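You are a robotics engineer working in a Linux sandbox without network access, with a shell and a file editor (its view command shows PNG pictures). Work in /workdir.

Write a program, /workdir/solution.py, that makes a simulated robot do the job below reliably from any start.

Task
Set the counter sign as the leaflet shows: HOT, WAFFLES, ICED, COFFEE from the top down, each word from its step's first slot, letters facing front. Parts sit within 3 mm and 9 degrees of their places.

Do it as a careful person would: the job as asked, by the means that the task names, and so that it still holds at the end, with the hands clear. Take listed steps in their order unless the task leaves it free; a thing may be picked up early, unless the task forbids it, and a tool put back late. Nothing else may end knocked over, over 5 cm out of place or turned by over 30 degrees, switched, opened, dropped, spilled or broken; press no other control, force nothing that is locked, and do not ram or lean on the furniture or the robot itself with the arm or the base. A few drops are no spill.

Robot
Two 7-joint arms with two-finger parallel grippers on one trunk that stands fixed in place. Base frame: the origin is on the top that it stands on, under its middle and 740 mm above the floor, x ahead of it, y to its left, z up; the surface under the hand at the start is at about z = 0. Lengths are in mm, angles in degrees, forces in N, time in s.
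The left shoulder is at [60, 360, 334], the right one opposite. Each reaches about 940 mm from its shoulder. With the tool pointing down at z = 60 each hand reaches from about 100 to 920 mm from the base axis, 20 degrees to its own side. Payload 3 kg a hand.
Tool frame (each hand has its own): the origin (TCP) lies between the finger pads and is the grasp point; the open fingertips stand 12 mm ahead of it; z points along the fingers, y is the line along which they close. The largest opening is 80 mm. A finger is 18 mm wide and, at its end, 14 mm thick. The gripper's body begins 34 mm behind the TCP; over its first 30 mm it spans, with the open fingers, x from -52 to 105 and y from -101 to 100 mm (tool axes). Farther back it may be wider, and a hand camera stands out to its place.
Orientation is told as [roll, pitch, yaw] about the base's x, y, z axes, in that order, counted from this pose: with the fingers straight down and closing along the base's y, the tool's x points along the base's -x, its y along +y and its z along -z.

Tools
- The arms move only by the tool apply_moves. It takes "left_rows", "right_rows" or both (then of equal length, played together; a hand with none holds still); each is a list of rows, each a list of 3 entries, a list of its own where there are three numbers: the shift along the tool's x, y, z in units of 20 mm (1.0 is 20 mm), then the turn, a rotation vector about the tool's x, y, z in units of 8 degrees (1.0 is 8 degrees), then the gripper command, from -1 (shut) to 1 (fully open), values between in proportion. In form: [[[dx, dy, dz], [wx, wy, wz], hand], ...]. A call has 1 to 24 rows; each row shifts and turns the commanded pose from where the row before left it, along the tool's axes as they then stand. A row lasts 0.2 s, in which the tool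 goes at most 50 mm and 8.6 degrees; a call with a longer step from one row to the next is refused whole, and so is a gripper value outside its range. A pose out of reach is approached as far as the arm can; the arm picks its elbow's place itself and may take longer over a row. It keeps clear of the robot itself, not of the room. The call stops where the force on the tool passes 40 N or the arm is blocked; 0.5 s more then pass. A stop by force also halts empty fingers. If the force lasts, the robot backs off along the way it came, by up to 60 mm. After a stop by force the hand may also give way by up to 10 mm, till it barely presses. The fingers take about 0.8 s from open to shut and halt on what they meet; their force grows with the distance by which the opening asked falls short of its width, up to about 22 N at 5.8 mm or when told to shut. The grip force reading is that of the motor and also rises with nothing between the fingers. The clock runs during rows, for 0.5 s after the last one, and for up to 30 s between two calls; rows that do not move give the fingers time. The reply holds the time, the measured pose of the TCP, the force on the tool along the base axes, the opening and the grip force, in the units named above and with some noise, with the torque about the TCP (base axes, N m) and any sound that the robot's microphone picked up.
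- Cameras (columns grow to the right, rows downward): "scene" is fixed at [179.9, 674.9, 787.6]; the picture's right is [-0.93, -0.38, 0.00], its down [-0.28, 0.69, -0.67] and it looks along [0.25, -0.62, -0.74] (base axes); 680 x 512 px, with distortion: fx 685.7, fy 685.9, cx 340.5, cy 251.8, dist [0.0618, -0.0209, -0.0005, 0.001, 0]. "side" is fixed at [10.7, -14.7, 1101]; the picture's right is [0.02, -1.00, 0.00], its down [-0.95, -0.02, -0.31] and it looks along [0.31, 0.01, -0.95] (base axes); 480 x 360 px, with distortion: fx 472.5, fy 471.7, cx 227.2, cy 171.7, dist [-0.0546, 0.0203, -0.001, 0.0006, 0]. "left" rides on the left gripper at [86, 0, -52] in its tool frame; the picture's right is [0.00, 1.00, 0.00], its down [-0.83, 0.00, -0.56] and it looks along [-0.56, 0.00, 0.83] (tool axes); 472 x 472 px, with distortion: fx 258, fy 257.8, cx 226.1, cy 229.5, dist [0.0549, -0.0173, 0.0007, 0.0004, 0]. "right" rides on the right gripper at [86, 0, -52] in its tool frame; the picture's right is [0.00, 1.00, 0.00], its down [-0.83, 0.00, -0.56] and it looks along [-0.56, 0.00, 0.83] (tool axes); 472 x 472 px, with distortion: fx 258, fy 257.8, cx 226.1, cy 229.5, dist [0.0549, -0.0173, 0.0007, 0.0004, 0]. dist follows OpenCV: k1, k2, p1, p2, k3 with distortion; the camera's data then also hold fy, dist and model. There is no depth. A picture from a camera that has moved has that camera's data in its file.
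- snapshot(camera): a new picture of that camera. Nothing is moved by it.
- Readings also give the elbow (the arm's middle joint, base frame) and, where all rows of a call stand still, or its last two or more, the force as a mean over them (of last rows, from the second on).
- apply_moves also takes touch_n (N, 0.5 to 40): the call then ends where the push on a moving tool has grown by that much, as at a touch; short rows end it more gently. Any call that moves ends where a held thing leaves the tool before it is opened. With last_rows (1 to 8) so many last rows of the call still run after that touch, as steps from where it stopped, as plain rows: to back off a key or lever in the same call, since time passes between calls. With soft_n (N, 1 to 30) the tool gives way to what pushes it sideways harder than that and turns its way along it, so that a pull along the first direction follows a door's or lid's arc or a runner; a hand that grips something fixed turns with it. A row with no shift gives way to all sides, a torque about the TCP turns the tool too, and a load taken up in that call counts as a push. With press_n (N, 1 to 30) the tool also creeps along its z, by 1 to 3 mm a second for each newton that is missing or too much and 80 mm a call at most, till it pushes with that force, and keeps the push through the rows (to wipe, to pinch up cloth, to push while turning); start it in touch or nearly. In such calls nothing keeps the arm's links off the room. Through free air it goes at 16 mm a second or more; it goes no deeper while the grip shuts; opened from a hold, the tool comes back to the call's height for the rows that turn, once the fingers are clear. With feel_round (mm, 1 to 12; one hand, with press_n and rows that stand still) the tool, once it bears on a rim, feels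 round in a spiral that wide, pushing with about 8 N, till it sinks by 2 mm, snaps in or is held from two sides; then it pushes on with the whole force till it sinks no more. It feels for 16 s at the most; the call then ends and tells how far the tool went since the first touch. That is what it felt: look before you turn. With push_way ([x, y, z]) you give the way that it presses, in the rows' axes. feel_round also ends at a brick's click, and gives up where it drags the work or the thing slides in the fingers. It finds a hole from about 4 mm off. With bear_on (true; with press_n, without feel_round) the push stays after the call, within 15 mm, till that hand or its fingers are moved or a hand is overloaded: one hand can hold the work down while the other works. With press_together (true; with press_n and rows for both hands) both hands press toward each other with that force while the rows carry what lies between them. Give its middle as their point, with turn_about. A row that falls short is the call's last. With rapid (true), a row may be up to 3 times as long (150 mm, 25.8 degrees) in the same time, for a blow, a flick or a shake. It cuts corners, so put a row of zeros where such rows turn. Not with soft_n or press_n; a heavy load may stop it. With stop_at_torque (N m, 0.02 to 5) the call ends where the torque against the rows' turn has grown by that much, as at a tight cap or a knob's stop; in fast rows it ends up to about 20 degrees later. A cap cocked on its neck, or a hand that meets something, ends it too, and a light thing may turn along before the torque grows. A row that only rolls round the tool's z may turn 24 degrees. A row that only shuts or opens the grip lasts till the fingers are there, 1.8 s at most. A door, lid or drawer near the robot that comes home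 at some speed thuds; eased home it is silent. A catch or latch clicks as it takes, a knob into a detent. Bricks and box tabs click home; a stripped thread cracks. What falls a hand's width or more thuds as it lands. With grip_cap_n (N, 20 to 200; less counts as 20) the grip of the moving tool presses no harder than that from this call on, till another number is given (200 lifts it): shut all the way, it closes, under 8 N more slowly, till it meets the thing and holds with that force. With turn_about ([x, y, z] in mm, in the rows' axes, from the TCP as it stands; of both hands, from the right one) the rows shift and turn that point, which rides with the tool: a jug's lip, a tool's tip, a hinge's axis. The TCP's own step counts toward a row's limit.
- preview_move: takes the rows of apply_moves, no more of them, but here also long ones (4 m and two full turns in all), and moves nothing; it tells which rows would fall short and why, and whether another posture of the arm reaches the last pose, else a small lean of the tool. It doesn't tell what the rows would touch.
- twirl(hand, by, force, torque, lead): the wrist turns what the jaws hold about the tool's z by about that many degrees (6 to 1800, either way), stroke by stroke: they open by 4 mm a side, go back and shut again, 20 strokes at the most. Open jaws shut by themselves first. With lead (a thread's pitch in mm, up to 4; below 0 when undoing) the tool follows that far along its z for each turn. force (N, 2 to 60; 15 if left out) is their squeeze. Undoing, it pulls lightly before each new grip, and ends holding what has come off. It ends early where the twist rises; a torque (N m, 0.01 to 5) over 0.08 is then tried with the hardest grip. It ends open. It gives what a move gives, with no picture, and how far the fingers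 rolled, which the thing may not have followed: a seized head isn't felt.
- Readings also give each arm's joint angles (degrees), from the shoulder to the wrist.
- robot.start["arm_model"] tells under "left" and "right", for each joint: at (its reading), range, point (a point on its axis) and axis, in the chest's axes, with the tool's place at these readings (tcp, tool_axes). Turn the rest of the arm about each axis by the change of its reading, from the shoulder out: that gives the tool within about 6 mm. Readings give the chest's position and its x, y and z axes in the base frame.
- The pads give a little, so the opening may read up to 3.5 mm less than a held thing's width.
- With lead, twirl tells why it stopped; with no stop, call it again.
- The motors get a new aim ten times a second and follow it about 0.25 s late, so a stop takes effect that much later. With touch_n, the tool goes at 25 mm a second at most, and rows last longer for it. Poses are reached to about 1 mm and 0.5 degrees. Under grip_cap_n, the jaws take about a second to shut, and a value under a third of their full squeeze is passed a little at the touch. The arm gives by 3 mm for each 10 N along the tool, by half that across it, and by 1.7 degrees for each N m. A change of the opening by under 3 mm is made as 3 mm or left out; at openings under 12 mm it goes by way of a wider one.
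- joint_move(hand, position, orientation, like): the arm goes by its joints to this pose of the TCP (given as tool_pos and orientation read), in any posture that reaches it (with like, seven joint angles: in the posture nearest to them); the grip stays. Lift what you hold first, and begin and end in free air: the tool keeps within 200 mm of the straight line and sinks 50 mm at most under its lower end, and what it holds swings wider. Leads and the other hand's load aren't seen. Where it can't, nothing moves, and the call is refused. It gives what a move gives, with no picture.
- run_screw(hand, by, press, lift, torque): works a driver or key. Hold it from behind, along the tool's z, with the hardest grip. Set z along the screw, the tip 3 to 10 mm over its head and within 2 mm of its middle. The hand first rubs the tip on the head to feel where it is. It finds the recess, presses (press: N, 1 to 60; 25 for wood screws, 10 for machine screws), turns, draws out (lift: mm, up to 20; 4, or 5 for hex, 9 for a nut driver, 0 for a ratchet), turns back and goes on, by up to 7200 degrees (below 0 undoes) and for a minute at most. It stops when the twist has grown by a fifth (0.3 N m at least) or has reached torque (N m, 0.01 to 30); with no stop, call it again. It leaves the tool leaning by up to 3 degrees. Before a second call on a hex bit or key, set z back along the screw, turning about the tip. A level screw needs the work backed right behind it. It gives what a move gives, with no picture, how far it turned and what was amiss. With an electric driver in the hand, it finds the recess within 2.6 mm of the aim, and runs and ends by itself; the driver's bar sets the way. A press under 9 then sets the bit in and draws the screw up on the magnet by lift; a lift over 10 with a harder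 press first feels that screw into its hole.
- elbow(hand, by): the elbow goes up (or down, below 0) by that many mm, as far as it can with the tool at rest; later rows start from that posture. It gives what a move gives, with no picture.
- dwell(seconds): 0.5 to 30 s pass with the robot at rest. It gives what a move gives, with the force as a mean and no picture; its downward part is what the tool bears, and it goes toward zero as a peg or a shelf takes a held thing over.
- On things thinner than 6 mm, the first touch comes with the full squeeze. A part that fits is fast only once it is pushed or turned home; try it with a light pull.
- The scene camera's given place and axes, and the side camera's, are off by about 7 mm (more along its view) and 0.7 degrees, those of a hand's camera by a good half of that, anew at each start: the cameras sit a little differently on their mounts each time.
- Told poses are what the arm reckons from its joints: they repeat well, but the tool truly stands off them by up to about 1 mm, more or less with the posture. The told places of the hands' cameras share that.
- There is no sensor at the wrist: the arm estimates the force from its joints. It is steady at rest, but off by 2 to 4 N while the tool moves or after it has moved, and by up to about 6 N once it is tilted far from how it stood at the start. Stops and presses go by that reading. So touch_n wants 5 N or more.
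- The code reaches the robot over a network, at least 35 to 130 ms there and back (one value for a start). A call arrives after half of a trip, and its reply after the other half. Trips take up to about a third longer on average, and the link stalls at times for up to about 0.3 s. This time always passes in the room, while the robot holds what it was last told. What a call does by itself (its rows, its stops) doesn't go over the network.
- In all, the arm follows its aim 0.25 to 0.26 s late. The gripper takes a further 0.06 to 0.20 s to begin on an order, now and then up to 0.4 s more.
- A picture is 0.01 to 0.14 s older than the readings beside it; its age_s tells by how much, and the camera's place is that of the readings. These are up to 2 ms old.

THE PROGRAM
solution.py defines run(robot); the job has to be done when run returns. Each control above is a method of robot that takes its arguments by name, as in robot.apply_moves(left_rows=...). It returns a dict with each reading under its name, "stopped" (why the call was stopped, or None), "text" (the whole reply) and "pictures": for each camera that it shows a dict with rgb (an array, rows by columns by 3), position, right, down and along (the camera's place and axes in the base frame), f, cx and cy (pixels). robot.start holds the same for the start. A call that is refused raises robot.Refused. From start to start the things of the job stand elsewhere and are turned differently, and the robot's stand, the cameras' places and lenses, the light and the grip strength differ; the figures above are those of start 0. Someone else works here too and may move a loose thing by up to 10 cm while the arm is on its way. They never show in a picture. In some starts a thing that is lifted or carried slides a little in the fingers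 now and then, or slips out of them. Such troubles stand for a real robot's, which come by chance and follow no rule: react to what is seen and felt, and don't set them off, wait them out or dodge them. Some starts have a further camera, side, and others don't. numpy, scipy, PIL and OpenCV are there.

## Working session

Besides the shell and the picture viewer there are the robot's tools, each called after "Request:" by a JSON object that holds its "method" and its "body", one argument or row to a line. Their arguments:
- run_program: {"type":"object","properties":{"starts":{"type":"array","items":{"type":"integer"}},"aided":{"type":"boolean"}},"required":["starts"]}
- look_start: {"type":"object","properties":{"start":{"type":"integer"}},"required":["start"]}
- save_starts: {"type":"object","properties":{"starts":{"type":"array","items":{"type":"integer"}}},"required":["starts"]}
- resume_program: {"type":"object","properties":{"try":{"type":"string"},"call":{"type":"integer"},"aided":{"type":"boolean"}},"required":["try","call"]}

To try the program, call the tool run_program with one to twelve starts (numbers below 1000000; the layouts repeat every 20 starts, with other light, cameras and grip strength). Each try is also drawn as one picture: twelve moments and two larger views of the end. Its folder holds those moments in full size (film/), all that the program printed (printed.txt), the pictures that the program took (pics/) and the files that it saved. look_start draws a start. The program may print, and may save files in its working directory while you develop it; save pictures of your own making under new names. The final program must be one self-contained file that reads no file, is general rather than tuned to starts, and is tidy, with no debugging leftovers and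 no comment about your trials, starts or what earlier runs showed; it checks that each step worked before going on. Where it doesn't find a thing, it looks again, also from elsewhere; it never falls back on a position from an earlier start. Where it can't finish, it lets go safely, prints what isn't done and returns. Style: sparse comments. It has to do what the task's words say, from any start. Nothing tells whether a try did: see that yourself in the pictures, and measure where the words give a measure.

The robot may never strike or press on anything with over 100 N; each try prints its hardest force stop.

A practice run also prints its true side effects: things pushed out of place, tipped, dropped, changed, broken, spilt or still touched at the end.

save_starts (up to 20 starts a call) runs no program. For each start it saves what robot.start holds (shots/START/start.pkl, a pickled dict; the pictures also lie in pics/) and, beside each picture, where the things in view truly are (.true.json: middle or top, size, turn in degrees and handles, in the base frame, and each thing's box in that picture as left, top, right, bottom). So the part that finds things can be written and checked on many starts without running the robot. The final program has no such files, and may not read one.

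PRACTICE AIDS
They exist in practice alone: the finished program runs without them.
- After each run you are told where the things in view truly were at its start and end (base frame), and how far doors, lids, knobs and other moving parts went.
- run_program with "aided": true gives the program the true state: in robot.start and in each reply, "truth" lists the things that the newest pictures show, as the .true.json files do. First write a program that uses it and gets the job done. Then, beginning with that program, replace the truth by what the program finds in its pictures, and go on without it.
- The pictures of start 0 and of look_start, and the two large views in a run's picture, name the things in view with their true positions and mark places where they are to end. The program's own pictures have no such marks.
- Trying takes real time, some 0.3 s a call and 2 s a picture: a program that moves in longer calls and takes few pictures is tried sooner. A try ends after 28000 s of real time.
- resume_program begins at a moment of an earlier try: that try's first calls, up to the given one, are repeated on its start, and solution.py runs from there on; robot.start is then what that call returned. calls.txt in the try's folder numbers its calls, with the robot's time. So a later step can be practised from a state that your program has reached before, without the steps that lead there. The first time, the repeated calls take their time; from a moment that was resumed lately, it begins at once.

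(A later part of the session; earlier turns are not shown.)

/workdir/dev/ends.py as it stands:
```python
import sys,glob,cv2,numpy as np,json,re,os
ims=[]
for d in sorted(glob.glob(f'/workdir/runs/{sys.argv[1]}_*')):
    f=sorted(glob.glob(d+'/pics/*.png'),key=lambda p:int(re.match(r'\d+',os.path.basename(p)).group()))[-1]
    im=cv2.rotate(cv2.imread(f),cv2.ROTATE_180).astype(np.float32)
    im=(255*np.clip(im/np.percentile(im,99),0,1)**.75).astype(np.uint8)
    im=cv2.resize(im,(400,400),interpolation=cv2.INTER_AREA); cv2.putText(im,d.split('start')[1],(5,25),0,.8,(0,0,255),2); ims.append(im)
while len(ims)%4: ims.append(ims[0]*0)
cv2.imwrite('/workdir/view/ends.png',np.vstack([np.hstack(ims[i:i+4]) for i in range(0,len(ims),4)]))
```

Request:
{"method": "run_program", "body": {
  "starts": [47,54,120,121,122,123,124,125,126,127,128,129]
}}

```text
start 47: the program ran to its end; ended at 956 s after 642 calls; force stops 0; side effects: none; picture: runs/030_start47/film.png
truly, at the start (base frame, mm): sign stand middle [318.0, -38.0, 64.0], turned -90.0 degrees; letter c tile middle [254.0, 188.0, 26.0], turned -83.0 degrees; letter o tile middle [211.0, -318.0, 26.0], turned -89.0 degrees; letter f tile middle [335.0, 349.0, 26.0], turned -83.0 degrees; letter f tile middle [239.0, 307.0, 26.0], turned -83.0 degrees; letter e tile middle [445.0, 272.0, 26.0], turned -83.0 degrees; letter e tile middle [313.0, -406.0, 26.0], turned -89.0 degrees; letter i tile middle [213.0, -378.0, 26.0], turned -89.0 degrees; letter c tile middle [310.0, -226.0, 26.0], turned -89.0 degrees; letter e tile middle [411.0, -314.0, 26.0], turned -89.0 degrees; letter d tile middle [453.0, 213.0, 26.0], turned -83.0 degrees; letter w tile middle [372.0, 252.0, 26.0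], turned 90.0 degrees; letter a tile middle [210.0, -258.0, 26.0], turned -89.0 degrees; letter f tile middle [410.0, -254.0, 26.0], turned -89.0 degrees; letter f tile middle [412.0, -374.0, 26.0], turned -89.0 degrees; letter l tile middle [357.0, 170.0, 26.0], turned -83.0 degrees
truly, at the end (base frame, mm): sign stand middle [320.0, -38.0, 64.0], turned -90.0 degrees; letter c tile middle [251.0, 55.0, 38.0], turned -90.0 degrees; letter o tile middle [388.0, 23.0, 140.0], turned -90.0 degrees; letter f tile middle [343.0, -7.0, 106.0], turned -90.0 degrees; letter f tile middle [343.0, -38.0, 106.0], turned -90.0 degrees; letter e tile middle [251.0, -100.0, 38.0], turned -90.0 degrees; letter e tile middle [343.0, -100.0, 106.0], turned -90.0 degrees; letter i tile middle [296.0, 54.0, 72.0], turned -90.0 degrees; letter c tile middle [296.0, 24.0, 72.0], turned -90.0 degrees; letter e tile middle [251.0, -70.0, 38.0], turned -90.0 degrees; letter d tile middle [296.0, -38.0, 72.0], turned -90.0 degrees; letter w tile middle [343.0, 54.0, 106.0], turned -90.0 degrees; letter a tile middle [343.0, 24.0, 106.0], turned -89.0 degrees; letter f tile middle [251.0, -38.0, 38.0], turned -90.0 degrees; letter f tile middle [251.0, -7.0, 38.0], turned -90.0 degrees; letter l tile middle [343.0, -69.0, 106.0], turned -90.0 degrees
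 956.3 END seated 20 calls 638 real 544 cpu 48 sounds 0 troubles 0 feel 0

start 54: the program ran to its end; ended at 980 s after 656 calls; force stops 0; side effects: none; picture: runs/030_start54/film.png
truly, at the start (base frame, mm): sign stand middle [289.0, -35.0, 64.0], turned -89.0 degrees; letter c tile middle [225.0, 183.0, 26.0], turned -92.0 degrees; letter o tile middle [218.0, -313.0, 26.0], turned -90.0 degrees; letter f tile middle [330.0, 330.0, 26.0], turned -92.0 degrees; letter f tile middle [229.0, 303.0, 26.0], turned -92.0 degrees; letter e tile middle [427.0, 237.0, 26.0], turned -92.0 degrees; letter e tile middle [318.0, -403.0, 26.0], turned -90.0 degrees; letter i tile middle [218.0, -373.0, 26.0], turned -90.0 degrees; letter c tile middle [318.0, -223.0, 26.0], turned -90.0 degrees; letter e tile middle [379.0, -364.0, 26.0], turned 131.0 degrees; letter d tile middle [425.0, 177.0, 26.0], turned -92.0 degrees; letter w tile middle [294.0, 214.0, 26.0], turned 160.0 degrees; letter a tile middle [218.0, -253.0, 26.0], turned -90.0 degrees; letter f tile middle [418.0, -253.0, 26.0], turned -90.0 degrees; letter f tile middle [418.0, -373.0, 26.0], turned -90.0 degrees; letter l tile middle [324.0, 150.0, 26.0], turned -92.0 degrees
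truly, at the end (base frame, mm): sign stand middle [290.0, -34.0, 64.0], turned -89.0 degrees; letter c tile middle [220.0, 58.0, 38.0], turned -89.0 degrees; letter o tile middle [359.0, 29.0, 140.0], turned -89.0 degrees; letter f tile middle [221.0, -36.0, 38.0], turned -89.0 degrees; letter f tile middle [313.0, -33.0, 106.0], turned -89.0 degrees; letter e tile middle [221.0, -66.0, 38.0], turned -89.0 degrees; letter e tile middle [314.0, -96.0, 106.0], turned -89.0 degrees; letter i tile middle [265.0, 58.0, 72.0], turned -90.0 degrees; letter c tile middle [266.0, 28.0, 72.0], turned -89.0 degrees; letter e tile middle [266.0, -3.0, 72.0], turned -89.0 degrees; letter d tile middle [267.0, -34.0, 72.0], turned -89.0 degrees; letter w tile middle [312.0, 59.0, 106.0], turned -89.0 degrees; letter a tile middle [312.0, 28.0, 106.0], turned -89.0 degrees; letter f tile middle [220.0, -4.0, 38.0], turned -89.0 degrees; letter f tile middle [312.0, -3.0, 106.0], turned -90.0 degrees; letter l tile middle [314.0, -65.0, 106.0], turned -90.0 degrees
 980.0 END seated 20 calls 652 real 586 cpu 56 sounds 0 troubles 0 feel 1

start 120: the program ran to its end; ended at 789 s after 556 calls; force stops 0; side effects: none; picture: runs/030_start120/film.png
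truly, at the start (base frame, mm): sign stand middle [312.0, -40.0, 64.0], turned -87.0 degrees; letter c tile middle [253.0, 190.0, 26.0], turned -94.0 degrees; letter o tile middle [268.0, -313.0, 26.0], turned -90.0 degrees; letter f tile middle [362.0, 333.0, 26.0], turned -94.0 degrees; letter f tile middle [260.0, 309.0, 26.0], turned -94.0 degrees; letter e tile middle [456.0, 237.0, 26.0], turned -94.0 degrees; letter e tile middle [368.0, -403.0, 26.0], turned -90.0 degrees; letter i tile middle [268.0, -373.0, 26.0], turned -90.0 degrees; letter c tile middle [368.0, -223.0, 26.0], turned -90.0 degrees; letter e tile middle [468.0, -313.0, 26.0], turned -90.0 degrees; letter d tile middle [452.0, 177.0, 26.0], turned -94.0 degrees; letter w tile middle [397.0, 227.0, 26.0], turned 19.0 degrees; letter a tile middle [268.0, -253.0, 26.0], turned -90.0 degrees; letter f tile middle [468.0, -253.0, 26.0], turned -90.0 degrees; letter f tile middle [468.0, -373.0, 26.0], turned -90.0 degrees; letter l tile middle [351.0, 153.0, 26.0], turned -94.0 degrees
truly, at the end (base frame, mm): sign stand middle [313.0, -39.0, 64.0], turned -88.0 degrees; letter c tile middle [287.0, 22.0, 72.0], turned -87.0 degrees; letter o tile middle [241.0, 20.0, 38.0], turned -87.0 degrees; letter f tile middle [334.0, -7.0, 106.0], turned -88.0 degrees; letter f tile middle [336.0, -38.0, 106.0], turned -88.0 degrees; letter e tile middle [246.0, -104.0, 38.0], turned -87.0 degrees; letter e tile middle [245.0, -73.0, 38.0], turned -87.0 degrees; letter i tile middle [285.0, 53.0, 72.0], turned -87.0 degrees; letter c tile middle [240.0, 51.0, 38.0], turned -87.0 degrees; letter e tile middle [288.0, -9.0, 72.0], turned -88.0 degrees; letter d tile middle [290.0, -40.0, 72.0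], turned -88.0 degrees; letter w tile middle [332.0, 54.0, 106.0], turned -87.0 degrees; letter a tile middle [333.0, 23.0, 106.0], turned -87.0 degrees; letter f tile middle [244.0, -43.0, 38.0], turned -88.0 degrees; letter f tile middle [242.0, -12.0, 38.0], turned -88.0 degrees; letter l tile middle [337.0, -69.0, 106.0], turned -88.0 degrees
 789.1 END seated 20 calls 553 real 471 cpu 39 sounds 0 troubles 0 feel 0

start 121: the program ran to its end; ended at 868 s after 603 calls; force stops 0; side effects: none; picture: runs/030_start121/film.png
truly, at the start (base frame, mm): sign stand middle [368.0, 62.0, 64.0], turned -90.0 degrees; letter c tile middle [265.0, 291.0, 26.0], turned -84.0 degrees; letter o tile middle [252.0, -237.0, 26.0], turned -88.0 degrees; letter f tile middle [349.0, 450.0, 26.0], turned -84.0 degrees; letter f tile middle [253.0, 410.0, 26.0], turned -84.0 degrees; letter e tile middle [458.0, 371.0, 26.0], turned -84.0 degrees; letter e tile middle [355.0, -324.0, 26.0], turned -88.0 degrees; letter i tile middle [254.0, -297.0, 26.0], turned -88.0 degrees; letter c tile middle [349.0, -144.0, 26.0], turned -88.0 degrees; letter e tile middle [452.0, -230.0, 26.0], turned -88.0 degrees; letter d tile middle [464.0, 311.0, 26.0], turned -84.0 degrees; letter w tile middle [314.0, 331.0, 26.0], turned 85.0 degrees; letter a tile middle [250.0, -177.0, 26.0], turned -88.0 degrees; letter f tile middle [450.0, -170.0, 26.0], turned -88.0 degrees; letter f tile middle [454.0, -290.0, 26.0], turned -88.0 degrees; letter l tile middle [368.0, 271.0, 26.0], turned -84.0 degrees
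truly, at the end (base frame, mm): sign stand middle [369.0, 63.0, 64.0], turned -90.0 degrees; letter c tile middle [346.0, 125.0, 72.0], turned -90.0 degrees; letter o tile middle [439.0, 124.0, 140.0], turned -90.0 degrees; letter f tile middle [392.0, 62.0, 106.0], turned -90.0 degrees; letter f tile middle [392.0, 94.0, 106.0], turned -90.0 degrees; letter e tile middle [299.0, 1.0, 38.0], turned -90.0 degrees; letter e tile middle [392.0, 0.0, 106.0], turned -90.0 degrees; letter i tile middle [347.0, 155.0, 72.0], turned -90.0 degrees; letter c tile middle [300.0, 156.0, 38.0], turned -91.0 degrees; letter e tile middle [346.0, 94.0, 72.0], turned -91.0 degrees; letter d tile middle [346.0, 63.0, 72.0], turned -90.0 degrees; letter w tile middle [392.0, 155.0, 106.0], turned -90.0 degrees; letter a tile middle [392.0, 124.0, 106.0], turned -90.0 degrees; letter f tile middle [300.0, 64.0, 38.0], turned -90.0 degrees; letter f tile middle [300.0, 95.0, 38.0], turned -90.0 degrees; letter l tile middle [392.0, 32.0, 106.0], turned -91.0 degrees
 867.6 END seated 20 calls 602 real 510 cpu 44 sounds 0 troubles 0 feel 0

start 122: the program ran to its end; ended at 788 s after 565 calls; force stops 0; side effects: none; picture: runs/030_start122/film.png
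truly, at the start (base frame, mm): sign stand middle [358.0, -37.0, 64.0], turned -93.0 degrees; letter c tile middle [267.0, 200.0, 26.0], turned -91.0 degrees; letter o tile middle [268.0, -313.0, 26.0], turned -90.0 degrees; letter f tile middle [370.0, 348.0, 26.0], turned -91.0 degrees; letter f tile middle [270.0, 320.0, 26.0], turned -91.0 degrees; letter e tile middle [468.0, 257.0, 26.0], turned -91.0 degrees; letter e tile middle [368.0, -403.0, 26.0], turned -90.0 degrees; letter i tile middle [268.0, -373.0, 26.0], turned -90.0 degrees; letter c tile middle [368.0, -223.0, 26.0], turned -90.0 degrees; letter e tile middle [440.0, -289.0, 26.0], turned 89.0 degrees; letter d tile middle [467.0, 197.0, 26.0], turned -91.0 degrees; letter w tile middle [314.0, 213.0, 26.0], turned 168.0 degrees; letter a tile middle [268.0, -253.0, 26.0], turned -90.0 degrees; letter f tile middle [436.0, -331.0, 26.0], turned 103.0 degrees; letter f tile middle [468.0, -373.0, 26.0], turned -90.0 degrees; letter l tile middle [367.0, 168.0, 26.0], turned -91.0 degrees
truly, at the end (base frame, mm): sign stand middle [360.0, -37.0, 64.0], turned -93.0 degrees; letter c tile middle [340.0, 26.0, 72.0], turned -94.0 degrees; letter o tile middle [432.0, 20.0, 140.0], turned -93.0 degrees; letter f tile middle [292.0, -3.0, 38.0], turned -93.0 degrees; letter f tile middle [384.0, -8.0, 106.0], turned -93.0 degrees; letter e tile middle [338.0, -5.0, 72.0], turned -93.0 degrees; letter e tile middle [289.0, -65.0, 38.0], turned -93.0 degrees; letter i tile middle [342.0, 57.0, 72.0], turned -93.0 degrees; letter c tile middle [296.0, 60.0, 38.0], turned -93.0 degrees; letter e tile middle [288.0, -95.0, 38.0], turned -93.0 degrees; letter d tile middle [336.0, -36.0, 72.0],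 turned -93.0 degrees; letter w tile middle [388.0, 54.0, 106.0], turned -94.0 degrees; letter a tile middle [386.0, 23.0, 106.0], turned -94.0 degrees; letter f tile middle [291.0, -33.0, 38.0], turned -93.0 degrees; letter f tile middle [383.0, -38.0, 106.0], turned -93.0 degrees; letter l tile middle [380.0, -70.0, 106.0], turned -94.0 degrees
 788.5 END seated 20 calls 563 real 472 cpu 42 sounds 0 troubles 0 feel 0

start 123: the program ran to its end; ended at 831 s after 576 calls; force stops 0; side effects: none; picture: runs/030_start123/film.png
truly, at the start (base frame, mm): sign stand middle [366.0, -43.0, 64.0], turned -89.0 degrees; letter c tile middle [277.0, 193.0, 26.0], turned -91.0 degrees; letter o tile middle [247.0, -317.0, 26.0], turned -92.0 degrees; letter f tile middle [379.0, 341.0, 26.0], turned -91.0 degrees; letter f tile middle [279.0, 313.0, 26.0], turned -91.0 degrees; letter e tile middle [478.0, 250.0, 26.0], turned -91.0 degrees; letter e tile middle [344.0, -410.0, 26.0], turned -92.0 degrees; letter i tile middle [245.0, -377.0, 26.0], turned -92.0 degrees; letter c tile middle [350.0, -230.0, 26.0], turned -92.0 degrees; letter e tile middle [447.0, -324.0, 26.0], turned -92.0 degrees; letter d tile middle [477.0, 190.0, 26.0], turned -91.0 degrees; letter w tile middle [414.0, 280.0, 26.0], turned -132.0 degrees; letter a tile middle [249.0, -257.0, 26.0], turned -92.0 degrees; letter f tile middle [449.0, -264.0, 26.0], turned -92.0 degrees; letter f tile middle [445.0, -384.0, 26.0], turned -92.0 degrees; letter l tile middle [377.0, 161.0, 26.0], turned -91.0 degrees
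truly, at the end (base frame, mm): sign stand middle [367.0, -42.0, 64.0], turned -89.0 degrees; letter c tile middle [342.0, 20.0, 72.0], turned -89.0 degrees; letter o tile middle [434.0, 21.0, 140.0], turned -89.0 degrees; letter f tile middle [297.0, -12.0, 38.0], turned -89.0 degrees; letter f tile middle [390.0, -41.0, 106.0], turned -89.0 degrees; letter e tile middle [344.0, -12.0, 72.0], turned -89.0 degrees; letter e tile middle [391.0, -104.0, 106.0], turned -89.0 degrees; letter i tile middle [342.0, 50.0, 72.0], turned -89.0 degrees; letter c tile middle [296.0, 50.0, 38.0], turned -88.0 degrees; letter e tile middle [299.0, -105.0, 38.0], turned -89.0 degrees; letter d tile middle [344.0, -43.0, 72.0], turned -89.0 degrees; letter w tile middle [388.0, 51.0, 106.0], turned -89.0 degrees; letter a tile middle [388.0, 20.0, 106.0], turned -89.0 degrees; letter f tile middle [390.0, -11.0, 106.0], turned -89.0 degrees; letter f tile middle [297.0, -43.0, 38.0], turned -89.0 degrees; letter l tile middle [391.0, -73.0, 106.0], turned -89.0 degrees
 830.9 END seated 20 calls 576 real 485 cpu 42 sounds 0 troubles 0 feel 0

start 124: the program ran to its end; ended at 881 s after 581 calls; force stops 0; side effects: none; picture: runs/030_start124/film.png
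truly, at the start (base frame, mm): sign stand middle [343.0, 68.0, 64.0], turned 7.0 degrees; letter c tile middle [279.0, 282.0, 26.0], turned -87.0 degrees; letter o tile middle [263.0, -219.0, 26.0], turned -89.0 degrees; letter f tile middle [370.0, 437.0, 26.0], turned -87.0 degrees; letter f tile middle [272.0, 401.0, 26.0], turned -87.0 degrees; letter e tile middle [475.0, 353.0, 26.0], turned -87.0 degrees; letter e tile middle [365.0, -307.0, 26.0], turned -89.0 degrees; letter i tile middle [264.0, -279.0, 26.0], turned -89.0 degrees; letter c tile middle [361.0, -127.0, 26.0], turned -89.0 degrees; letter e tile middle [463.0, -215.0, 26.0], turned -89.0 degrees; letter d tile middle [479.0, 293.0, 26.0], turned -87.0 degrees; letter w tile middle [315.0, 371.0, 26.0], turned -129.0 degrees; letter a tile middle [261.0, -159.0, 26.0], turned -89.0 degrees; letter f tile middle [461.0, -155.0, 26.0], turned -89.0 degrees; letter f tile middle [464.0, -275.0, 26.0], turned -89.0 degrees; letter l tile middle [380.0, 257.0, 26.0], turned -87.0 degrees
truly, at the end (base frame, mm): sign stand middle [341.0, 71.0, 64.0], turned 6.0 degrees; letter c tile middle [282.0, 43.0, 72.0], turned 6.0 degrees; letter o tile middle [273.0, 134.0, 140.0], turned 6.0 degrees; letter f tile middle [317.0, -1.0, 38.0], turned 6.0 degrees; letter f tile middle [339.0, 94.0, 106.0], turned 6.0 degrees; letter e tile middle [313.0, 46.0, 72.0], turned 6.0 degrees; letter e tile middle [379.0, 6.0, 38.0], turned 6.0 degrees; letter i tile middle [251.0, 39.0, 72.0], turned 5.0 degrees; letter c tile middle [256.0, -7.0, 38.0], turned 6.0 degrees; letter e tile middle [401.0, 100.0, 106.0], turned 6.0 degrees; letter d tile middle [344.0, 48.0, 72.0], turned 5.0 degrees; letter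 w tile middle [247.0, 85.0, 106.0], turned 6.0 degrees; letter a tile middle [278.0, 88.0, 106.0], turned 6.0 degrees; letter f tile middle [309.0, 91.0, 106.0], turned 6.0 degrees; letter f tile middle [349.0, 3.0, 38.0], turned 6.0 degrees; letter l tile middle [370.0, 97.0, 106.0], turned 4.0 degrees
 880.5 END seated 20 calls 579 real 498 cpu 44 sounds 0 troubles 0 feel 0

start 125: the program ran to its end; ended at 873 s after 597 calls; force stops 0; side effects: none; picture: runs/030_start125/film.png
truly, at the start (base frame, mm): sign stand middle [321.0, -86.0, 64.0], turned -92.0 degrees; letter c tile middle [286.0, 127.0, 26.0], turned -88.0 degrees; letter o tile middle [268.0, -363.0, 26.0], turned -90.0 degrees; letter f tile middle [380.0, 280.0, 26.0], turned -88.0 degrees; letter f tile middle [282.0, 247.0, 26.0], turned -88.0 degrees; letter e tile middle [484.0, 193.0, 26.0], turned -88.0 degrees; letter e tile middle [368.0, -453.0, 26.0], turned -90.0 degrees; letter i tile middle [268.0, -423.0, 26.0], turned -90.0 degrees; letter c tile middle [368.0, -273.0, 26.0], turned -90.0 degrees; letter e tile middle [468.0, -363.0, 26.0], turned -90.0 degrees; letter d tile middle [486.0, 133.0, 26.0], turned -88.0 degrees; letter w tile middle [337.0, 129.0, 26.0], turned 86.0 degrees; letter a tile middle [268.0, -303.0, 26.0], turned -90.0 degrees; letter f tile middle [429.0, -372.0, 26.0], turned -99.0 degrees; letter f tile middle [468.0, -423.0, 26.0], turned -90.0 degrees; letter l tile middle [387.0, 100.0, 26.0], turned -88.0 degrees
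truly, at the end (base frame, mm): sign stand middle [322.0, -86.0, 64.0], turned -92.0 degrees; letter c tile middle [301.0, -23.0, 72.0], turned -92.0 degrees; letter o tile middle [393.0, -27.0, 140.0], turned -92.0 degrees; letter f tile middle [254.0, -52.0, 38.0], turned -92.0 degrees; letter f tile middle [346.0, -55.0, 106.0], turned -92.0 degrees; letter e tile middle [251.0, -113.0, 38.0], turned -92.0 degrees; letter e tile middle [300.0, -54.0, 72.0], turned -92.0 degrees; letter i tile middle [303.0, 8.0, 72.0], turned -92.0 degrees; letter c tile middle [256.0, 10.0, 38.0], turned -92.0 degrees; letter e tile middle [343.0, -149.0, 106.0], turned -93.0 degrees; letter d tile middle [299.0, -84.0, 72.0], turned -92.0 degrees; letter w tile middle [348.0, 6.0, 106.0], turned -92.0 degrees; letter a tile middle [347.0, -24.0, 106.0], turned -92.0 degrees; letter f tile middle [252.0, -83.0, 38.0], turned -92.0 degrees; letter f tile middle [345.0, -86.0, 106.0], turned -92.0 degrees; letter l tile middle [343.0, -117.0, 106.0], turned -93.0 degrees
 873.4 END seated 20 calls 596 real 514 cpu 45 sounds 0 troubles 0 feel 0

start 126: the program ran to its end; ended at 983 s after 652 calls; force stops 0; side effects: none; picture: runs/030_start126/film.png
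truly, at the start (base frame, mm): sign stand middle [329.0, -43.0, 64.0], turned -88.0 degrees; letter c tile middle [247.0, 179.0, 26.0], turned -88.0 degrees; letter o tile middle [263.0, -316.0, 26.0], turned -90.0 degrees; letter f tile middle [341.0, 333.0, 26.0], turned -88.0 degrees; letter f tile middle [242.0, 299.0, 26.0], turned -88.0 degrees; letter e tile middle [444.0, 247.0, 26.0], turned -88.0 degrees; letter e tile middle [363.0, -406.0, 26.0], turned -90.0 degrees; letter i tile middle [263.0, -376.0, 26.0], turned -90.0 degrees; letter c tile middle [363.0, -226.0, 26.0], turned -90.0 degrees; letter e tile middle [463.0, -316.0, 26.0], turned -90.0 degrees; letter d tile middle [447.0, 187.0, 26.0], turned -88.0 degrees; letter w tile middle [284.0, 263.0, 26.0], turned -76.0 degrees; letter a tile middle [263.0, -256.0, 26.0], turned -90.0 degrees; letter f tile middle [431.0, -311.0, 26.0], turned 176.0 degrees; letter f tile middle [463.0, -376.0, 26.0], turned -90.0 degrees; letter l tile middle [348.0, 153.0, 26.0], turned -88.0 degrees
truly, at the end (base frame, mm): sign stand middle [330.0, -43.0, 64.0], turned -88.0 degrees; letter c tile middle [305.0, 18.0, 72.0], turned -89.0 degrees; letter o tile middle [397.0, 20.0, 140.0], turned -88.0 degrees; letter f tile middle [261.0, -45.0, 38.0], turned -88.0 degrees; letter f tile middle [353.0, -42.0, 106.0], turned -88.0 degrees; letter e tile middle [263.0, -107.0, 38.0], turned -88.0 degrees; letter e tile middle [306.0, -13.0, 72.0], turned -89.0 degrees; letter i tile middle [305.0, 49.0, 72.0], turned -88.0 degrees; letter c tile middle [258.0, 48.0, 38.0], turned -88.0 degrees; letter e tile middle [354.0, -105.0, 106.0], turned -88.0 degrees; letter d tile middle [307.0, -43.0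, 72.0], turned -88.0 degrees; letter w tile middle [350.0, 51.0, 106.0], turned -88.0 degrees; letter a tile middle [351.0, 19.0, 106.0], turned -88.0 degrees; letter f tile middle [259.0, -14.0, 38.0], turned -88.0 degrees; letter f tile middle [352.0, -11.0, 106.0], turned -89.0 degrees; letter l tile middle [354.0, -74.0, 106.0], turned -88.0 degrees
 983.1 END seated 20 calls 650 real 561 cpu 61 sounds 0 troubles 0 feel 1

start 127: the program ran to its end; ended at 929 s after 642 calls; force stops 0; side effects: none; picture: runs/030_start127/film.png
truly, at the start (base frame, mm): sign stand middle [318.0, -38.0, 64.0], turned -90.0 degrees; letter c tile middle [254.0, 188.0, 26.0], turned -83.0 degrees; letter o tile middle [211.0, -318.0, 26.0], turned -89.0 degrees; letter f tile middle [335.0, 349.0, 26.0], turned -83.0 degrees; letter f tile middle [239.0, 307.0, 26.0], turned -83.0 degrees; letter e tile middle [445.0, 272.0, 26.0], turned -83.0 degrees; letter e tile middle [313.0, -406.0, 26.0], turned -89.0 degrees; letter i tile middle [213.0, -378.0, 26.0], turned -89.0 degrees; letter c tile middle [310.0, -226.0, 26.0], turned -89.0 degrees; letter e tile middle [411.0, -314.0, 26.0], turned -89.0 degrees; letter d tile middle [453.0, 213.0, 26.0], turned -83.0 degrees; letter w tile middle [372.0, 252.0, 26.0], turned 90.0 degrees; letter a tile middle [210.0, -258.0, 26.0], turned -89.0 degrees; letter f tile middle [410.0, -254.0, 26.0], turned -89.0 degrees; letter f tile middle [412.0, -374.0, 26.0], turned -89.0 degrees; letter l tile middle [357.0, 170.0, 26.0], turned -83.0 degrees
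truly, at the end (base frame, mm): sign stand middle [320.0, -38.0, 64.0], turned -90.0 degrees; letter c tile middle [251.0, 55.0, 38.0], turned -89.0 degrees; letter o tile middle [390.0, 24.0, 140.0], turned -90.0 degrees; letter f tile middle [343.0, -7.0, 106.0], turned -90.0 degrees; letter f tile middle [343.0, -38.0, 106.0], turned -90.0 degrees; letter e tile middle [251.0, -100.0, 38.0], turned -90.0 degrees; letter e tile middle [343.0, -99.0, 106.0], turned -90.0 degrees; letter i tile middle [297.0, 55.0, 72.0], turned -90.0 degrees; letter c tile middle [297.0, 24.0, 72.0], turned -90.0 degrees; letter e tile middle [251.0, -69.0, 38.0], turned -90.0 degrees; letter d tile middle [297.0, -37.0, 72.0], turned -90.0 degrees; letter w tile middle [344.0, 55.0, 106.0], turned -90.0 degrees; letter a tile middle [344.0, 24.0, 106.0], turned -90.0 degrees; letter f tile middle [251.0, -37.0, 38.0], turned -90.0 degrees; letter f tile middle [251.0, -6.0, 38.0], turned -90.0 degrees; letter l tile middle [343.0, -69.0, 106.0], turned -90.0 degrees
 928.9 END seated 20 calls 640 real 559 cpu 49 sounds 0 troubles 0 feel 1

start 128: the program ran to its end; ended at 763 s after 536 calls; force stops 0; side effects: none; picture: runs/030_start128/film.png
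truly, at the start (base frame, mm): sign stand middle [361.0, 11.0, 64.0], turned -90.0 degrees; letter c tile middle [286.0, 240.0, 26.0], turned -94.0 degrees; letter o tile middle [257.0, -263.0, 26.0], turned -95.0 degrees; letter f tile middle [395.0, 383.0, 26.0], turned -94.0 degrees; letter f tile middle [294.0, 359.0, 26.0], turned -94.0 degrees; letter e tile middle [489.0, 287.0, 26.0], turned -94.0 degrees; letter e tile middle [349.0, -362.0, 26.0], turned -95.0 degrees; letter i tile middle [252.0, -323.0, 26.0], turned -95.0 degrees; letter c tile middle [364.0, -182.0, 26.0], turned -95.0 degrees; letter e tile middle [456.0, -280.0, 26.0], turned -95.0 degrees; letter d tile middle [486.0, 227.0, 26.0], turned -94.0 degrees; letter w tile middle [349.0, 347.0, 26.0], turned 60.0 degrees; letter a tile middle [262.0, -204.0, 26.0], turned -95.0 degrees; letter f tile middle [461.0, -221.0, 26.0], turned -95.0 degrees; letter f tile middle [451.0, -340.0, 26.0], turned -95.0 degrees; letter l tile middle [384.0, 203.0, 26.0], turned -94.0 degrees
truly, at the end (base frame, mm): sign stand middle [363.0, 12.0, 64.0], turned -91.0 degrees; letter c tile middle [340.0, 74.0, 72.0], turned -91.0 degrees; letter o tile middle [432.0, 72.0, 140.0], turned -91.0 degrees; letter f tile middle [294.0, 44.0, 38.0], turned -91.0 degrees; letter f tile middle [385.0, 12.0, 106.0], turned -91.0 degrees; letter e tile middle [341.0, 42.0, 72.0], turned -91.0 degrees; letter e tile middle [384.0, -51.0, 106.0], turned -91.0 degrees; letter i tile middle [341.0, 105.0, 72.0], turned -90.0 degrees; letter c tile middle [295.0, 106.0, 38.0], turned -91.0 degrees; letter e tile middle [293.0, -49.0, 38.0], turned -91.0 degrees; letter d tile middle [340.0, 13.0, 72.0],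 turned -91.0 degrees; letter w tile middle [387.0, 104.0, 106.0], turned -91.0 degrees; letter a tile middle [387.0, 73.0, 106.0], turned -91.0 degrees; letter f tile middle [386.0, 43.0, 106.0], turned -91.0 degrees; letter f tile middle [294.0, 12.0, 38.0], turned -91.0 degrees; letter l tile middle [386.0, -20.0, 106.0], turned -92.0 degrees
 762.7 END seated 20 calls 536 real 448 cpu 38 sounds 0 troubles 0 feel 0

start 129: the program ran to its end; ended at 991 s after 658 calls; force stops 0; side effects: none; picture: runs/030_start129/film.png
truly, at the start (base frame, mm): sign stand middle [350.0, -41.0, 64.0], turned -89.0 degrees; letter c tile middle [269.0, 176.0, 26.0], turned -90.0 degrees; letter o tile middle [255.0, -333.0, 26.0], turned -92.0 degrees; letter f tile middle [370.0, 326.0, 26.0], turned -90.0 degrees; letter f tile middle [270.0, 296.0, 26.0], turned -90.0 degrees; letter e tile middle [469.0, 235.0, 26.0], turned -90.0 degrees; letter e tile middle [352.0, -426.0, 26.0], turned -92.0 degrees; letter i tile middle [253.0, -393.0, 26.0], turned -92.0 degrees; letter c tile middle [358.0, -246.0, 26.0], turned -92.0 degrees; letter e tile middle [428.0, -324.0, 26.0], turned -34.0 degrees; letter d tile middle [469.0, 175.0, 26.0], turned -90.0 degrees; letter w tile middle [430.0, 216.0, 26.0], turned 106.0 degrees; letter a tile middle [257.0, -273.0, 26.0], turned -92.0 degrees; letter f tile middle [487.0, -295.0, 26.0], turned -92.0 degrees; letter f tile middle [453.0, -400.0, 26.0], turned -92.0 degrees; letter l tile middle [369.0, 146.0, 26.0], turned -90.0 degrees
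truly, at the end (base frame, mm): sign stand middle [351.0, -41.0, 64.0], turned -89.0 degrees; letter c tile middle [327.0, 21.0, 72.0], turned -89.0 degrees; letter o tile middle [419.0, 23.0, 140.0], turned -89.0 degrees; letter f tile middle [281.0, -12.0, 38.0], turned -88.0 degrees; letter f tile middle [373.0, -10.0, 106.0], turned -89.0 degrees; letter e tile middle [284.0, -105.0, 38.0], turned -89.0 degrees; letter e tile middle [375.0, -103.0, 106.0], turned -89.0 degrees; letter i tile middle [325.0, 51.0, 72.0], turned -89.0 degrees; letter c tile middle [279.0, 50.0, 38.0], turned -89.0 degrees; letter e tile middle [282.0, -74.0, 38.0], turned -88.0 degrees; letter d tile middle [328.0, -42.0, 72.0], turned -89.0 degrees; letter w tile middle [372.0, 52.0, 106.0], turned -89.0 degrees; letter a tile middle [372.0, 21.0, 106.0], turned -89.0 degrees; letter f tile middle [374.0, -40.0, 106.0], turned -88.0 degrees; letter f tile middle [282.0, -43.0, 38.0], turned -89.0 degrees; letter l tile middle [374.0, -71.0, 106.0], turned -89.0 degrees
 990.8 END seated 20 calls 658 real 581 cpu 51 sounds 0 troubles 0 feel 3
```

```bash
cd /workdir; python3 dev/ends.py 030; for s in 54 126 127 129; do echo == $s; grep -B14 FEEL runs/030_start$s/out.txt | grep -E "in hand|stand|down|FEEL" | cut -c1-120; done; echo; for r in 019_start47 021_start54; do echo == $r; grep -B12 -A1 -m1 "STAND LOST" runs/$r/out.txt | cut -c1-130; grep -m3 refind runs/$r/out.txt | cut -c1-120; done; ls exp
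```

```text
== 54
 809.4   in hand [ 0.57  0.72 -0.07] [0.89 0.5  0.55] 11 1.00 13.9
 809.4   stand [ 0.57  0.13 -0.1   0.01] 37 1.00 [0.07 0.06 0.11]
 812.4   in hand [-0.02 -0.41  0.  ] [-1.17  0.34 -0.54] 7 1.00 13.9
 812.4   stand [-0.03 -0.03 -0.01 -0.01] 69 0.99 [0.05 0.04 0.06]
 815.2   down [-0.71  0.18 -8.  ] [-0.6, 0.6, 0.2]
 834.1   FEEL [ 0.52 -1.81  2.9 ] [-2.0, 2.2, 9.7]
== 126
 926.9   in hand [-0.16  0.48  0.51] [0.55 0.18 0.1 ] 11 1.00 13.9
 926.9   stand [ 0.5  -0.35  0.09  0.22] 26 0.93 [0.09 0.11 0.23]
 929.3   in hand [-0.16 -0.23 -0.27] [-0.42  0.8  -0.56] 7 1.00 13.9
 929.3   stand [-0.24  0.1  -0.31 -0.1 ] 44 0.90 [0.06 0.08 0.13]
 932.3   down [ 0.3   0.17 -8.89] [1.1, -0.2, -0.4]
 936.2   FEEL [ 0.51 -0.22 -0.69] [1.8, -1.4, 0.1]
== 127
 515.4   in hand [-0.03  0.32  0.22] [ 0.27  0.45 -0.15] 10 0.91 13.9
 515.4   stand [ 0.24 -0.46 -0.24 -0.04] 31 0.97 [0.11 0.12 0.18]
 517.8   in hand [-0.32  0.1   0.4 ] [ 0.03 -0.27  0.22] 11 1.00 13.9
 517.8   stand [-0.15 -0.05 -0.49 -0.09] 59 0.95 [0.06 0.08 0.1 ]
 520.6   down [-0.06  0.67 -8.61] [0.7, 1.7, 0.5]
 528.1   FEEL [-0.77 -1.33 -0.31] [0.6, 2.1, 0.8]
== 129
 490.1   in hand [-0.52 -0.01  0.45] [0.1  0.99 1.18] 8 0.73 14.0
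 490.1   stand [ 0.19 -0.45  0.26  0.02] 56 0.98 [0.07 0.07 0.09]
 493.9   in hand [0.05 0.19 0.09] [-1.2  -0.22 -0.69] 7 1.00 14.0
 493.9   stand [ 0.19 -0.17 -0.11 -0.02] 63 0.82 [0.06 0.06 0.06]
 497.4   down [ 0.35  0.43 -9.21] [-0.5, -1.0, 2.6]
 501.4   FEEL [ 1.38 -0.65 -0.61] [-0.8, -1.1, 3.3]
 789.4   in hand [-0.19 -1.13 -0.15] [-4.05  0.81 -2.76] 11 1.00 13.8
 789.4   stand [ 1.94 -0.77 -0.28  0.35] 37 1.00 [0.08 0.06 0.11]
 791.8   in hand [ 0.39  0.65 -0.31] [ 2.    0.07 -1.06] 6 0.86 13.8
 791.8   stand [-0.02  0.1  -0.28 -0.04] 68 0.97 [0.05 0.04 0.06]
 794.8   down [ -0.41  -0.08 -10.11] [-0.5, -0.6, 3.2]
 800.8   FEEL [ 0.27 -3.26 -0.31] [-0.8, 0.1, 1.7]
 932.7   in hand [ 0.01  0.2  -0.1 ] [-0.57  0.46  0.14] 11 1.00 13.9
 932.7   stand [ 1.04 -0.77 -0.44 -0.14] 25 0.93 [0.08 0.1  0.21]
 935.1   in hand [-0.02 -0.2  -0.03] [-0.5   0.08 -0.33] 7 1.00 13.9
 935.1   stand [-0.01  0.45 -0.11  0.02] 44 0.90 [0.05 0.08 0.11]
 938.2   down [-0.35  0.1  -8.35] [-2.4, -0.5, 1.8]
 944.5   FEEL [ 2.23 -3.24 -0.25] [0.3, -1.0, 1.5]

== 019_start47
 145.3   named W [371.35 252.36  26.  ] 90 margin 40
 145.3   named I [ 213.94 -378.17   26.  ] -89 margin 9
 145.3 MOVE C [255.27 188.12  26.  ] -82 ('right', np.float64(0.0), np.float64(0.0), np.float64(1.0), 0, 0.0, 0.0) (0, 0)
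 148.7     mv joint l [500. 236. 340.] [-0.43 -0.26 -0.66] gap 80.0
 151.2     mv joint l [500. 330. 540.] [-0.3  0.  -0.7] gap 80.0
 152.7     mv joint r [ 527. -159.  408.] [0.18 0.05 0.22] gap 80.0
 154.1     mv joint r [450.   0. 270.] [0.1 0.3 0.2] gap 80.0
 156.5     mv joint r [400.  74. 235.] [0.53 0.03 0.17] gap 80.0
 158.9     mv joint r [334. 138. 197.] [0.15 0.59 0.22] gap 80.0
 161.3     mv joint r [255. 188. 156.] [ 0.53 -0.02  0.2 ] gap 80.0
 162.6     mv rows r [255. 188. 152.] [0.43 0.08 0.1 ] gap 28.2
 162.6   [view 17]
 162.6   STAND LOST 68 0.16 [ 2.56 -1.17 -0.88]
 162.6 TROUBLE something has been moved
 175.6   refind [316.58 -33.88   0.3 ] -91.61 16 0.12
 175.6   refind [221.99 -48.57  -0.96] -86.71 126 1.0
== 021_start54
 124.2     mv rows l [322. -34. 157.] [-5.9   0.6  -3.71] gap 80.0
 124.2 MOVE C [225.99 184.12  26.  ] -92 ('right', np.float64(0.0), np.float64(0.0), np.float64(1.0), 0, 0.0, 0.0) (0, 0)
 125.2     mv rows l [316. -34. 156.] [0.3  0.   0.01] gap 80.0
 126.9     mv joint l [449.  42. 276.] [0.53 0.46 0.01] gap 80.0
 128.6     mv joint l [519. 178. 409.] [-0.27  0.19 -0.08] gap 80.0
 130.3     mv joint l [500. 330. 540.] [ 0.1  0.6 -0.2] gap 80.0
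 132.4     mv joint r [ 527. -159.  408.] [-0.2   0.13 -0.19] gap 80.0
 133.8     mv joint r [450.   0. 270.] [-0.6 -0.7 -0.1] gap 80.0
 137.6     mv joint r [354. 109. 215.] [ 0.1  -0.04  0.25] gap 80.0
 140.6     mv joint r [226. 184. 156.] [-0.09  0.08 -0.5 ] gap 80.0
 141.8     mv rows r [226. 184. 152.] [-0.09 -0.02 -0.5 ] gap 28.3
 141.8   [view 18]
 141.8   STAND LOST 49 0.16 [-0.39  2.41  1.31]
 141.8 TROUBLE something has been moved
 152.9   refind [292.6  -29.75  -2.34] -88.3 26 0.19
 152.9   refind [214.68 -38.7   -0.4 ] -88.32 135 1.0
 171.3   refind [217.78 -37.79   0.1 ] -88.59 136 0.99
e1.py
e2.py
e20.py
e21.py
e22.py
e23.py
e24.py
e25.py
e3.py
e4.py
e5.py
```

View /workdir/view/ends.png

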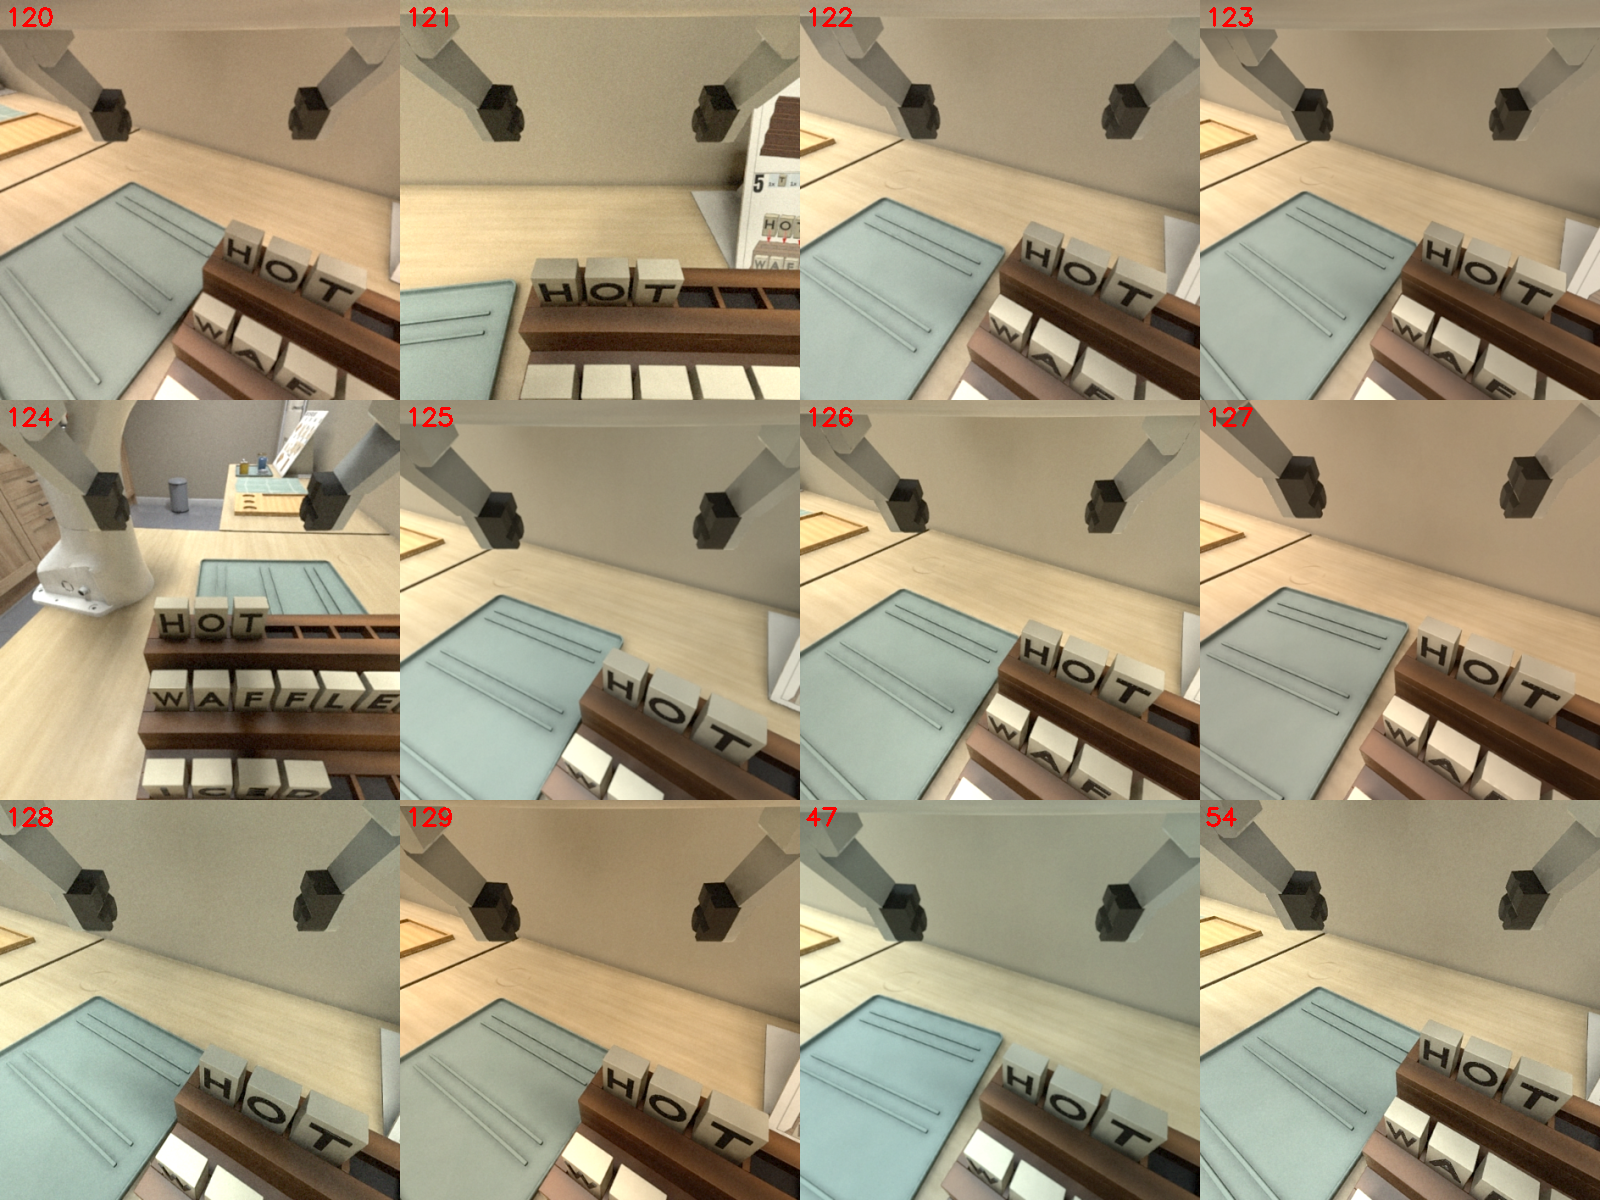

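```bash
cd /workdir; cat exp/e25.py | head -40; echo ------; head -30 exp/e22.py; grep -nE "^(7[0-9]|8[0-9]|9[0-9]|10[0-9]) " runs/022_start47/calls.txt | awk -F: '{printf "%s; ", $2}'; echo; grep -nE "^(6[5-9]|7[0-9]|8[0-9]|9[0-9]) " runs/022_start54/calls.txt | awk -F: '{printf "%s; ", $2}'; grep -E "PUSH|pushed|refind|END" runs/022_start*/out.txt | cut -c1-150
```

```text
def run(robot):
    readings = dict(robot.start)
    s = robot.start
    _print(s['left_tool_pos'], s['left_orientation'], s['left_joint angles'], s['left_ft_force'])
    def go(dz, n, **o):
        r = robot.apply_moves(left_rows=[[[0, 0, dz / 20], [0, 0, 0], -1]] * n, **o)
        _print(r['left_tool_pos'], r['left_ft_force'], r['left_elbow'], r['left_joint angles'], (r['stopped'] or '')[:30])
        return r
    go(10, 9)
    for _ in range(6):
        go(10, 1)
    robot.snapshot(camera='scene')
    go(-10, 15)
    go(10, 15, touch_n=12)
------

def experiment(self):
    self.survey()
    while self.read_more(): pass
    scene = self.scene
    rng = np.random.default_rng(int(scene.stand[0, 3] * 100))
    for n in range(9):
        tiles = [t for t in scene.loose if t.letter and t.letter in 'CFIDWAL' and t.moves == 0]
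        rng.shuffle(tiles)
        for tile in tiles:
            grips = [g for g in seating_grips(scene, sorted(self.arms, key=lambda a: -a.side * tile.frame[1, 3])) if g.fits(scene, tile, tile.frame, ROOMY)[0]]
            if grips: break
        else: break
        grip = grips[0]; arm = grip.arm; tile.moves += 1
        def go():
            self.pick(tile, grip)
            kind = n % 4
            if kind == 0:
                arm.rise(rng.uniform(15, 110))
            else:
                part = (0, rng.uniform(.15, .5), rng.uniform(.5, .8), rng.uniform(.8, 1))[kind]
                seat = scene.seat(rng.integers(4), rng.integers(6))
                goal = arm.aim.copy(); goal[:2, 3] += part * (seat - arm.aim)[:2, 3]
                self.hover(arm, goal)
            dbg('DROP', tile.letter, arm.aim[:3, 3])
            arm.opening = 30
            away = unit(scene.stand[:3, 3] - arm.aim[:3, 3]) * (1, 1, 0) * (40 if kind in (1, 2) else 0)
            arm.play([shifted(arm.aim, away * k) for k in (.5, 1, 1.5)])
            self.let_go(arm, 40)
            views = []
70 115.9 s apply_moves; 71 118.9 s joint_move; 72 121.3 s joint_move; 73 123.7 s joint_move; 74 123.8 s snapshot; 75 125.5 s joint_move; 76 127.9 s apply_moves; 77 133.3 s apply_moves; 78 134.5 s apply_moves; 79 135.8 s apply_moves; 80 137.6 s joint_move; 81 139.6 s joint_move; 82 141.4 s joint_move; 83 142.8 s joint_move; 84 144.1 s joint_move; 85 146.5 s joint_move; 86 148.9 s joint_move; 87 151.2 s joint_move; 88 152.5 s apply_moves; 89 152.6 s snapshot; 90 153.5 s apply_moves; 91 156.2 s joint_move; 92 158.8 s joint_move; 93 161.3 s joint_move; 94 163.9 s joint_move; 95 165.3 s apply_moves; 96 165.4 s snapshot; 97 168.7 s joint_move; 98 170.6 s joint_move; 99 172.1 s joint_move; 100 173.6 s joint_move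; 101 175.1 s joint_move; 102 175.1 s snapshot; 103 180.4 s apply_moves; 104 183.4 s apply_moves; 105 184.2 s apply_moves; 106 186.4 s apply_moves; 107 188.1 s joint_move; 108 188.2 s snapshot; 109 191.1 s joint_move; 
65 103.2 s joint_move; 66 106.1 s joint_move; 67 107.9 s joint_move; 68 109.7 s joint_move; 69 111.4 s joint_move; 70 113.8 s apply_moves; 71 117.5 s apply_moves; 72 118.6 s apply_moves; 73 120.5 s joint_move; 74 122.4 s joint_move; 75 124.2 s joint_move; 76 126.3 s joint_move; 77 127.7 s joint_move; 78 131.4 s joint_move; 79 134.4 s joint_move; 80 135.7 s apply_moves; 81 135.7 s snapshot; 82 136.5 s apply_moves; 83 139.6 s joint_move; 84 142.6 s joint_move; 85 145.5 s joint_move; 86 146.8 s apply_moves; 87 146.9 s snapshot; 88 149.8 s joint_move; 89 151.5 s joint_move; 90 152.9 s joint_move; 91 154.4 s joint_move; 92 155.8 s joint_move; 93 155.8 s snapshot; 94 161.0 s apply_moves; 95 163.4 s apply_moves; 96 164.2 s apply_moves; 97 166.4 s apply_moves; 98 167.9 s joint_move; 99 167.9 s snapshot; runs/022_start47/out.txt: 165.3   refind [313.2  -33.74   3.  ] -89.28 21 0.15
runs/022_start47/out.txt: 165.3   refind [230.93 -39.62  -0.73] -89.44 124 0.98
runs/022_start47/out.txt: 165.3 PUSH left [167.45 -40.24  44.62] 25
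runs/022_start47/out.txt: 183.4   pushed [197.6 -40.   45.4] [-11.3, -1.5, -1.7]
runs/022_start47/out.txt: 188.1   refind [227.19 -38.63  -2.9 ] -89.49 42 0.31
runs/022_start47/out.txt: 188.1   refind [257.46 -39.32  -0.1 ] -89.57 137 1.0
runs/022_start47/out.txt: 447.5 END seated 6 calls 261 real 204 cpu 23
runs/022_start54/out.txt: 146.8   refind [286.17 -35.79   9.35] -88.28 25 0.18
runs/022_start54/out.txt: 146.8   refind [243.41 -36.41   0.09] -88.39 133 0.99
runs/022_start54/out.txt: 146.8 PUSH left [179.94 -38.19  44.62] 15
runs/022_start54/out.txt: 163.4   pushed [200.  -37.4  44.5] [-14.6, 1.6, 1.1]
runs/022_start54/out.txt: 167.9   refind [244.3  -36.39   0.15] -88.76 31 0.23
runs/022_start54/out.txt: 167.9   refind [259.42 -36.06   0.13] -88.74 136 0.99
runs/022_start54/out.txt: 394.4 END seated 6 calls 243 real 186 cpu 25
```

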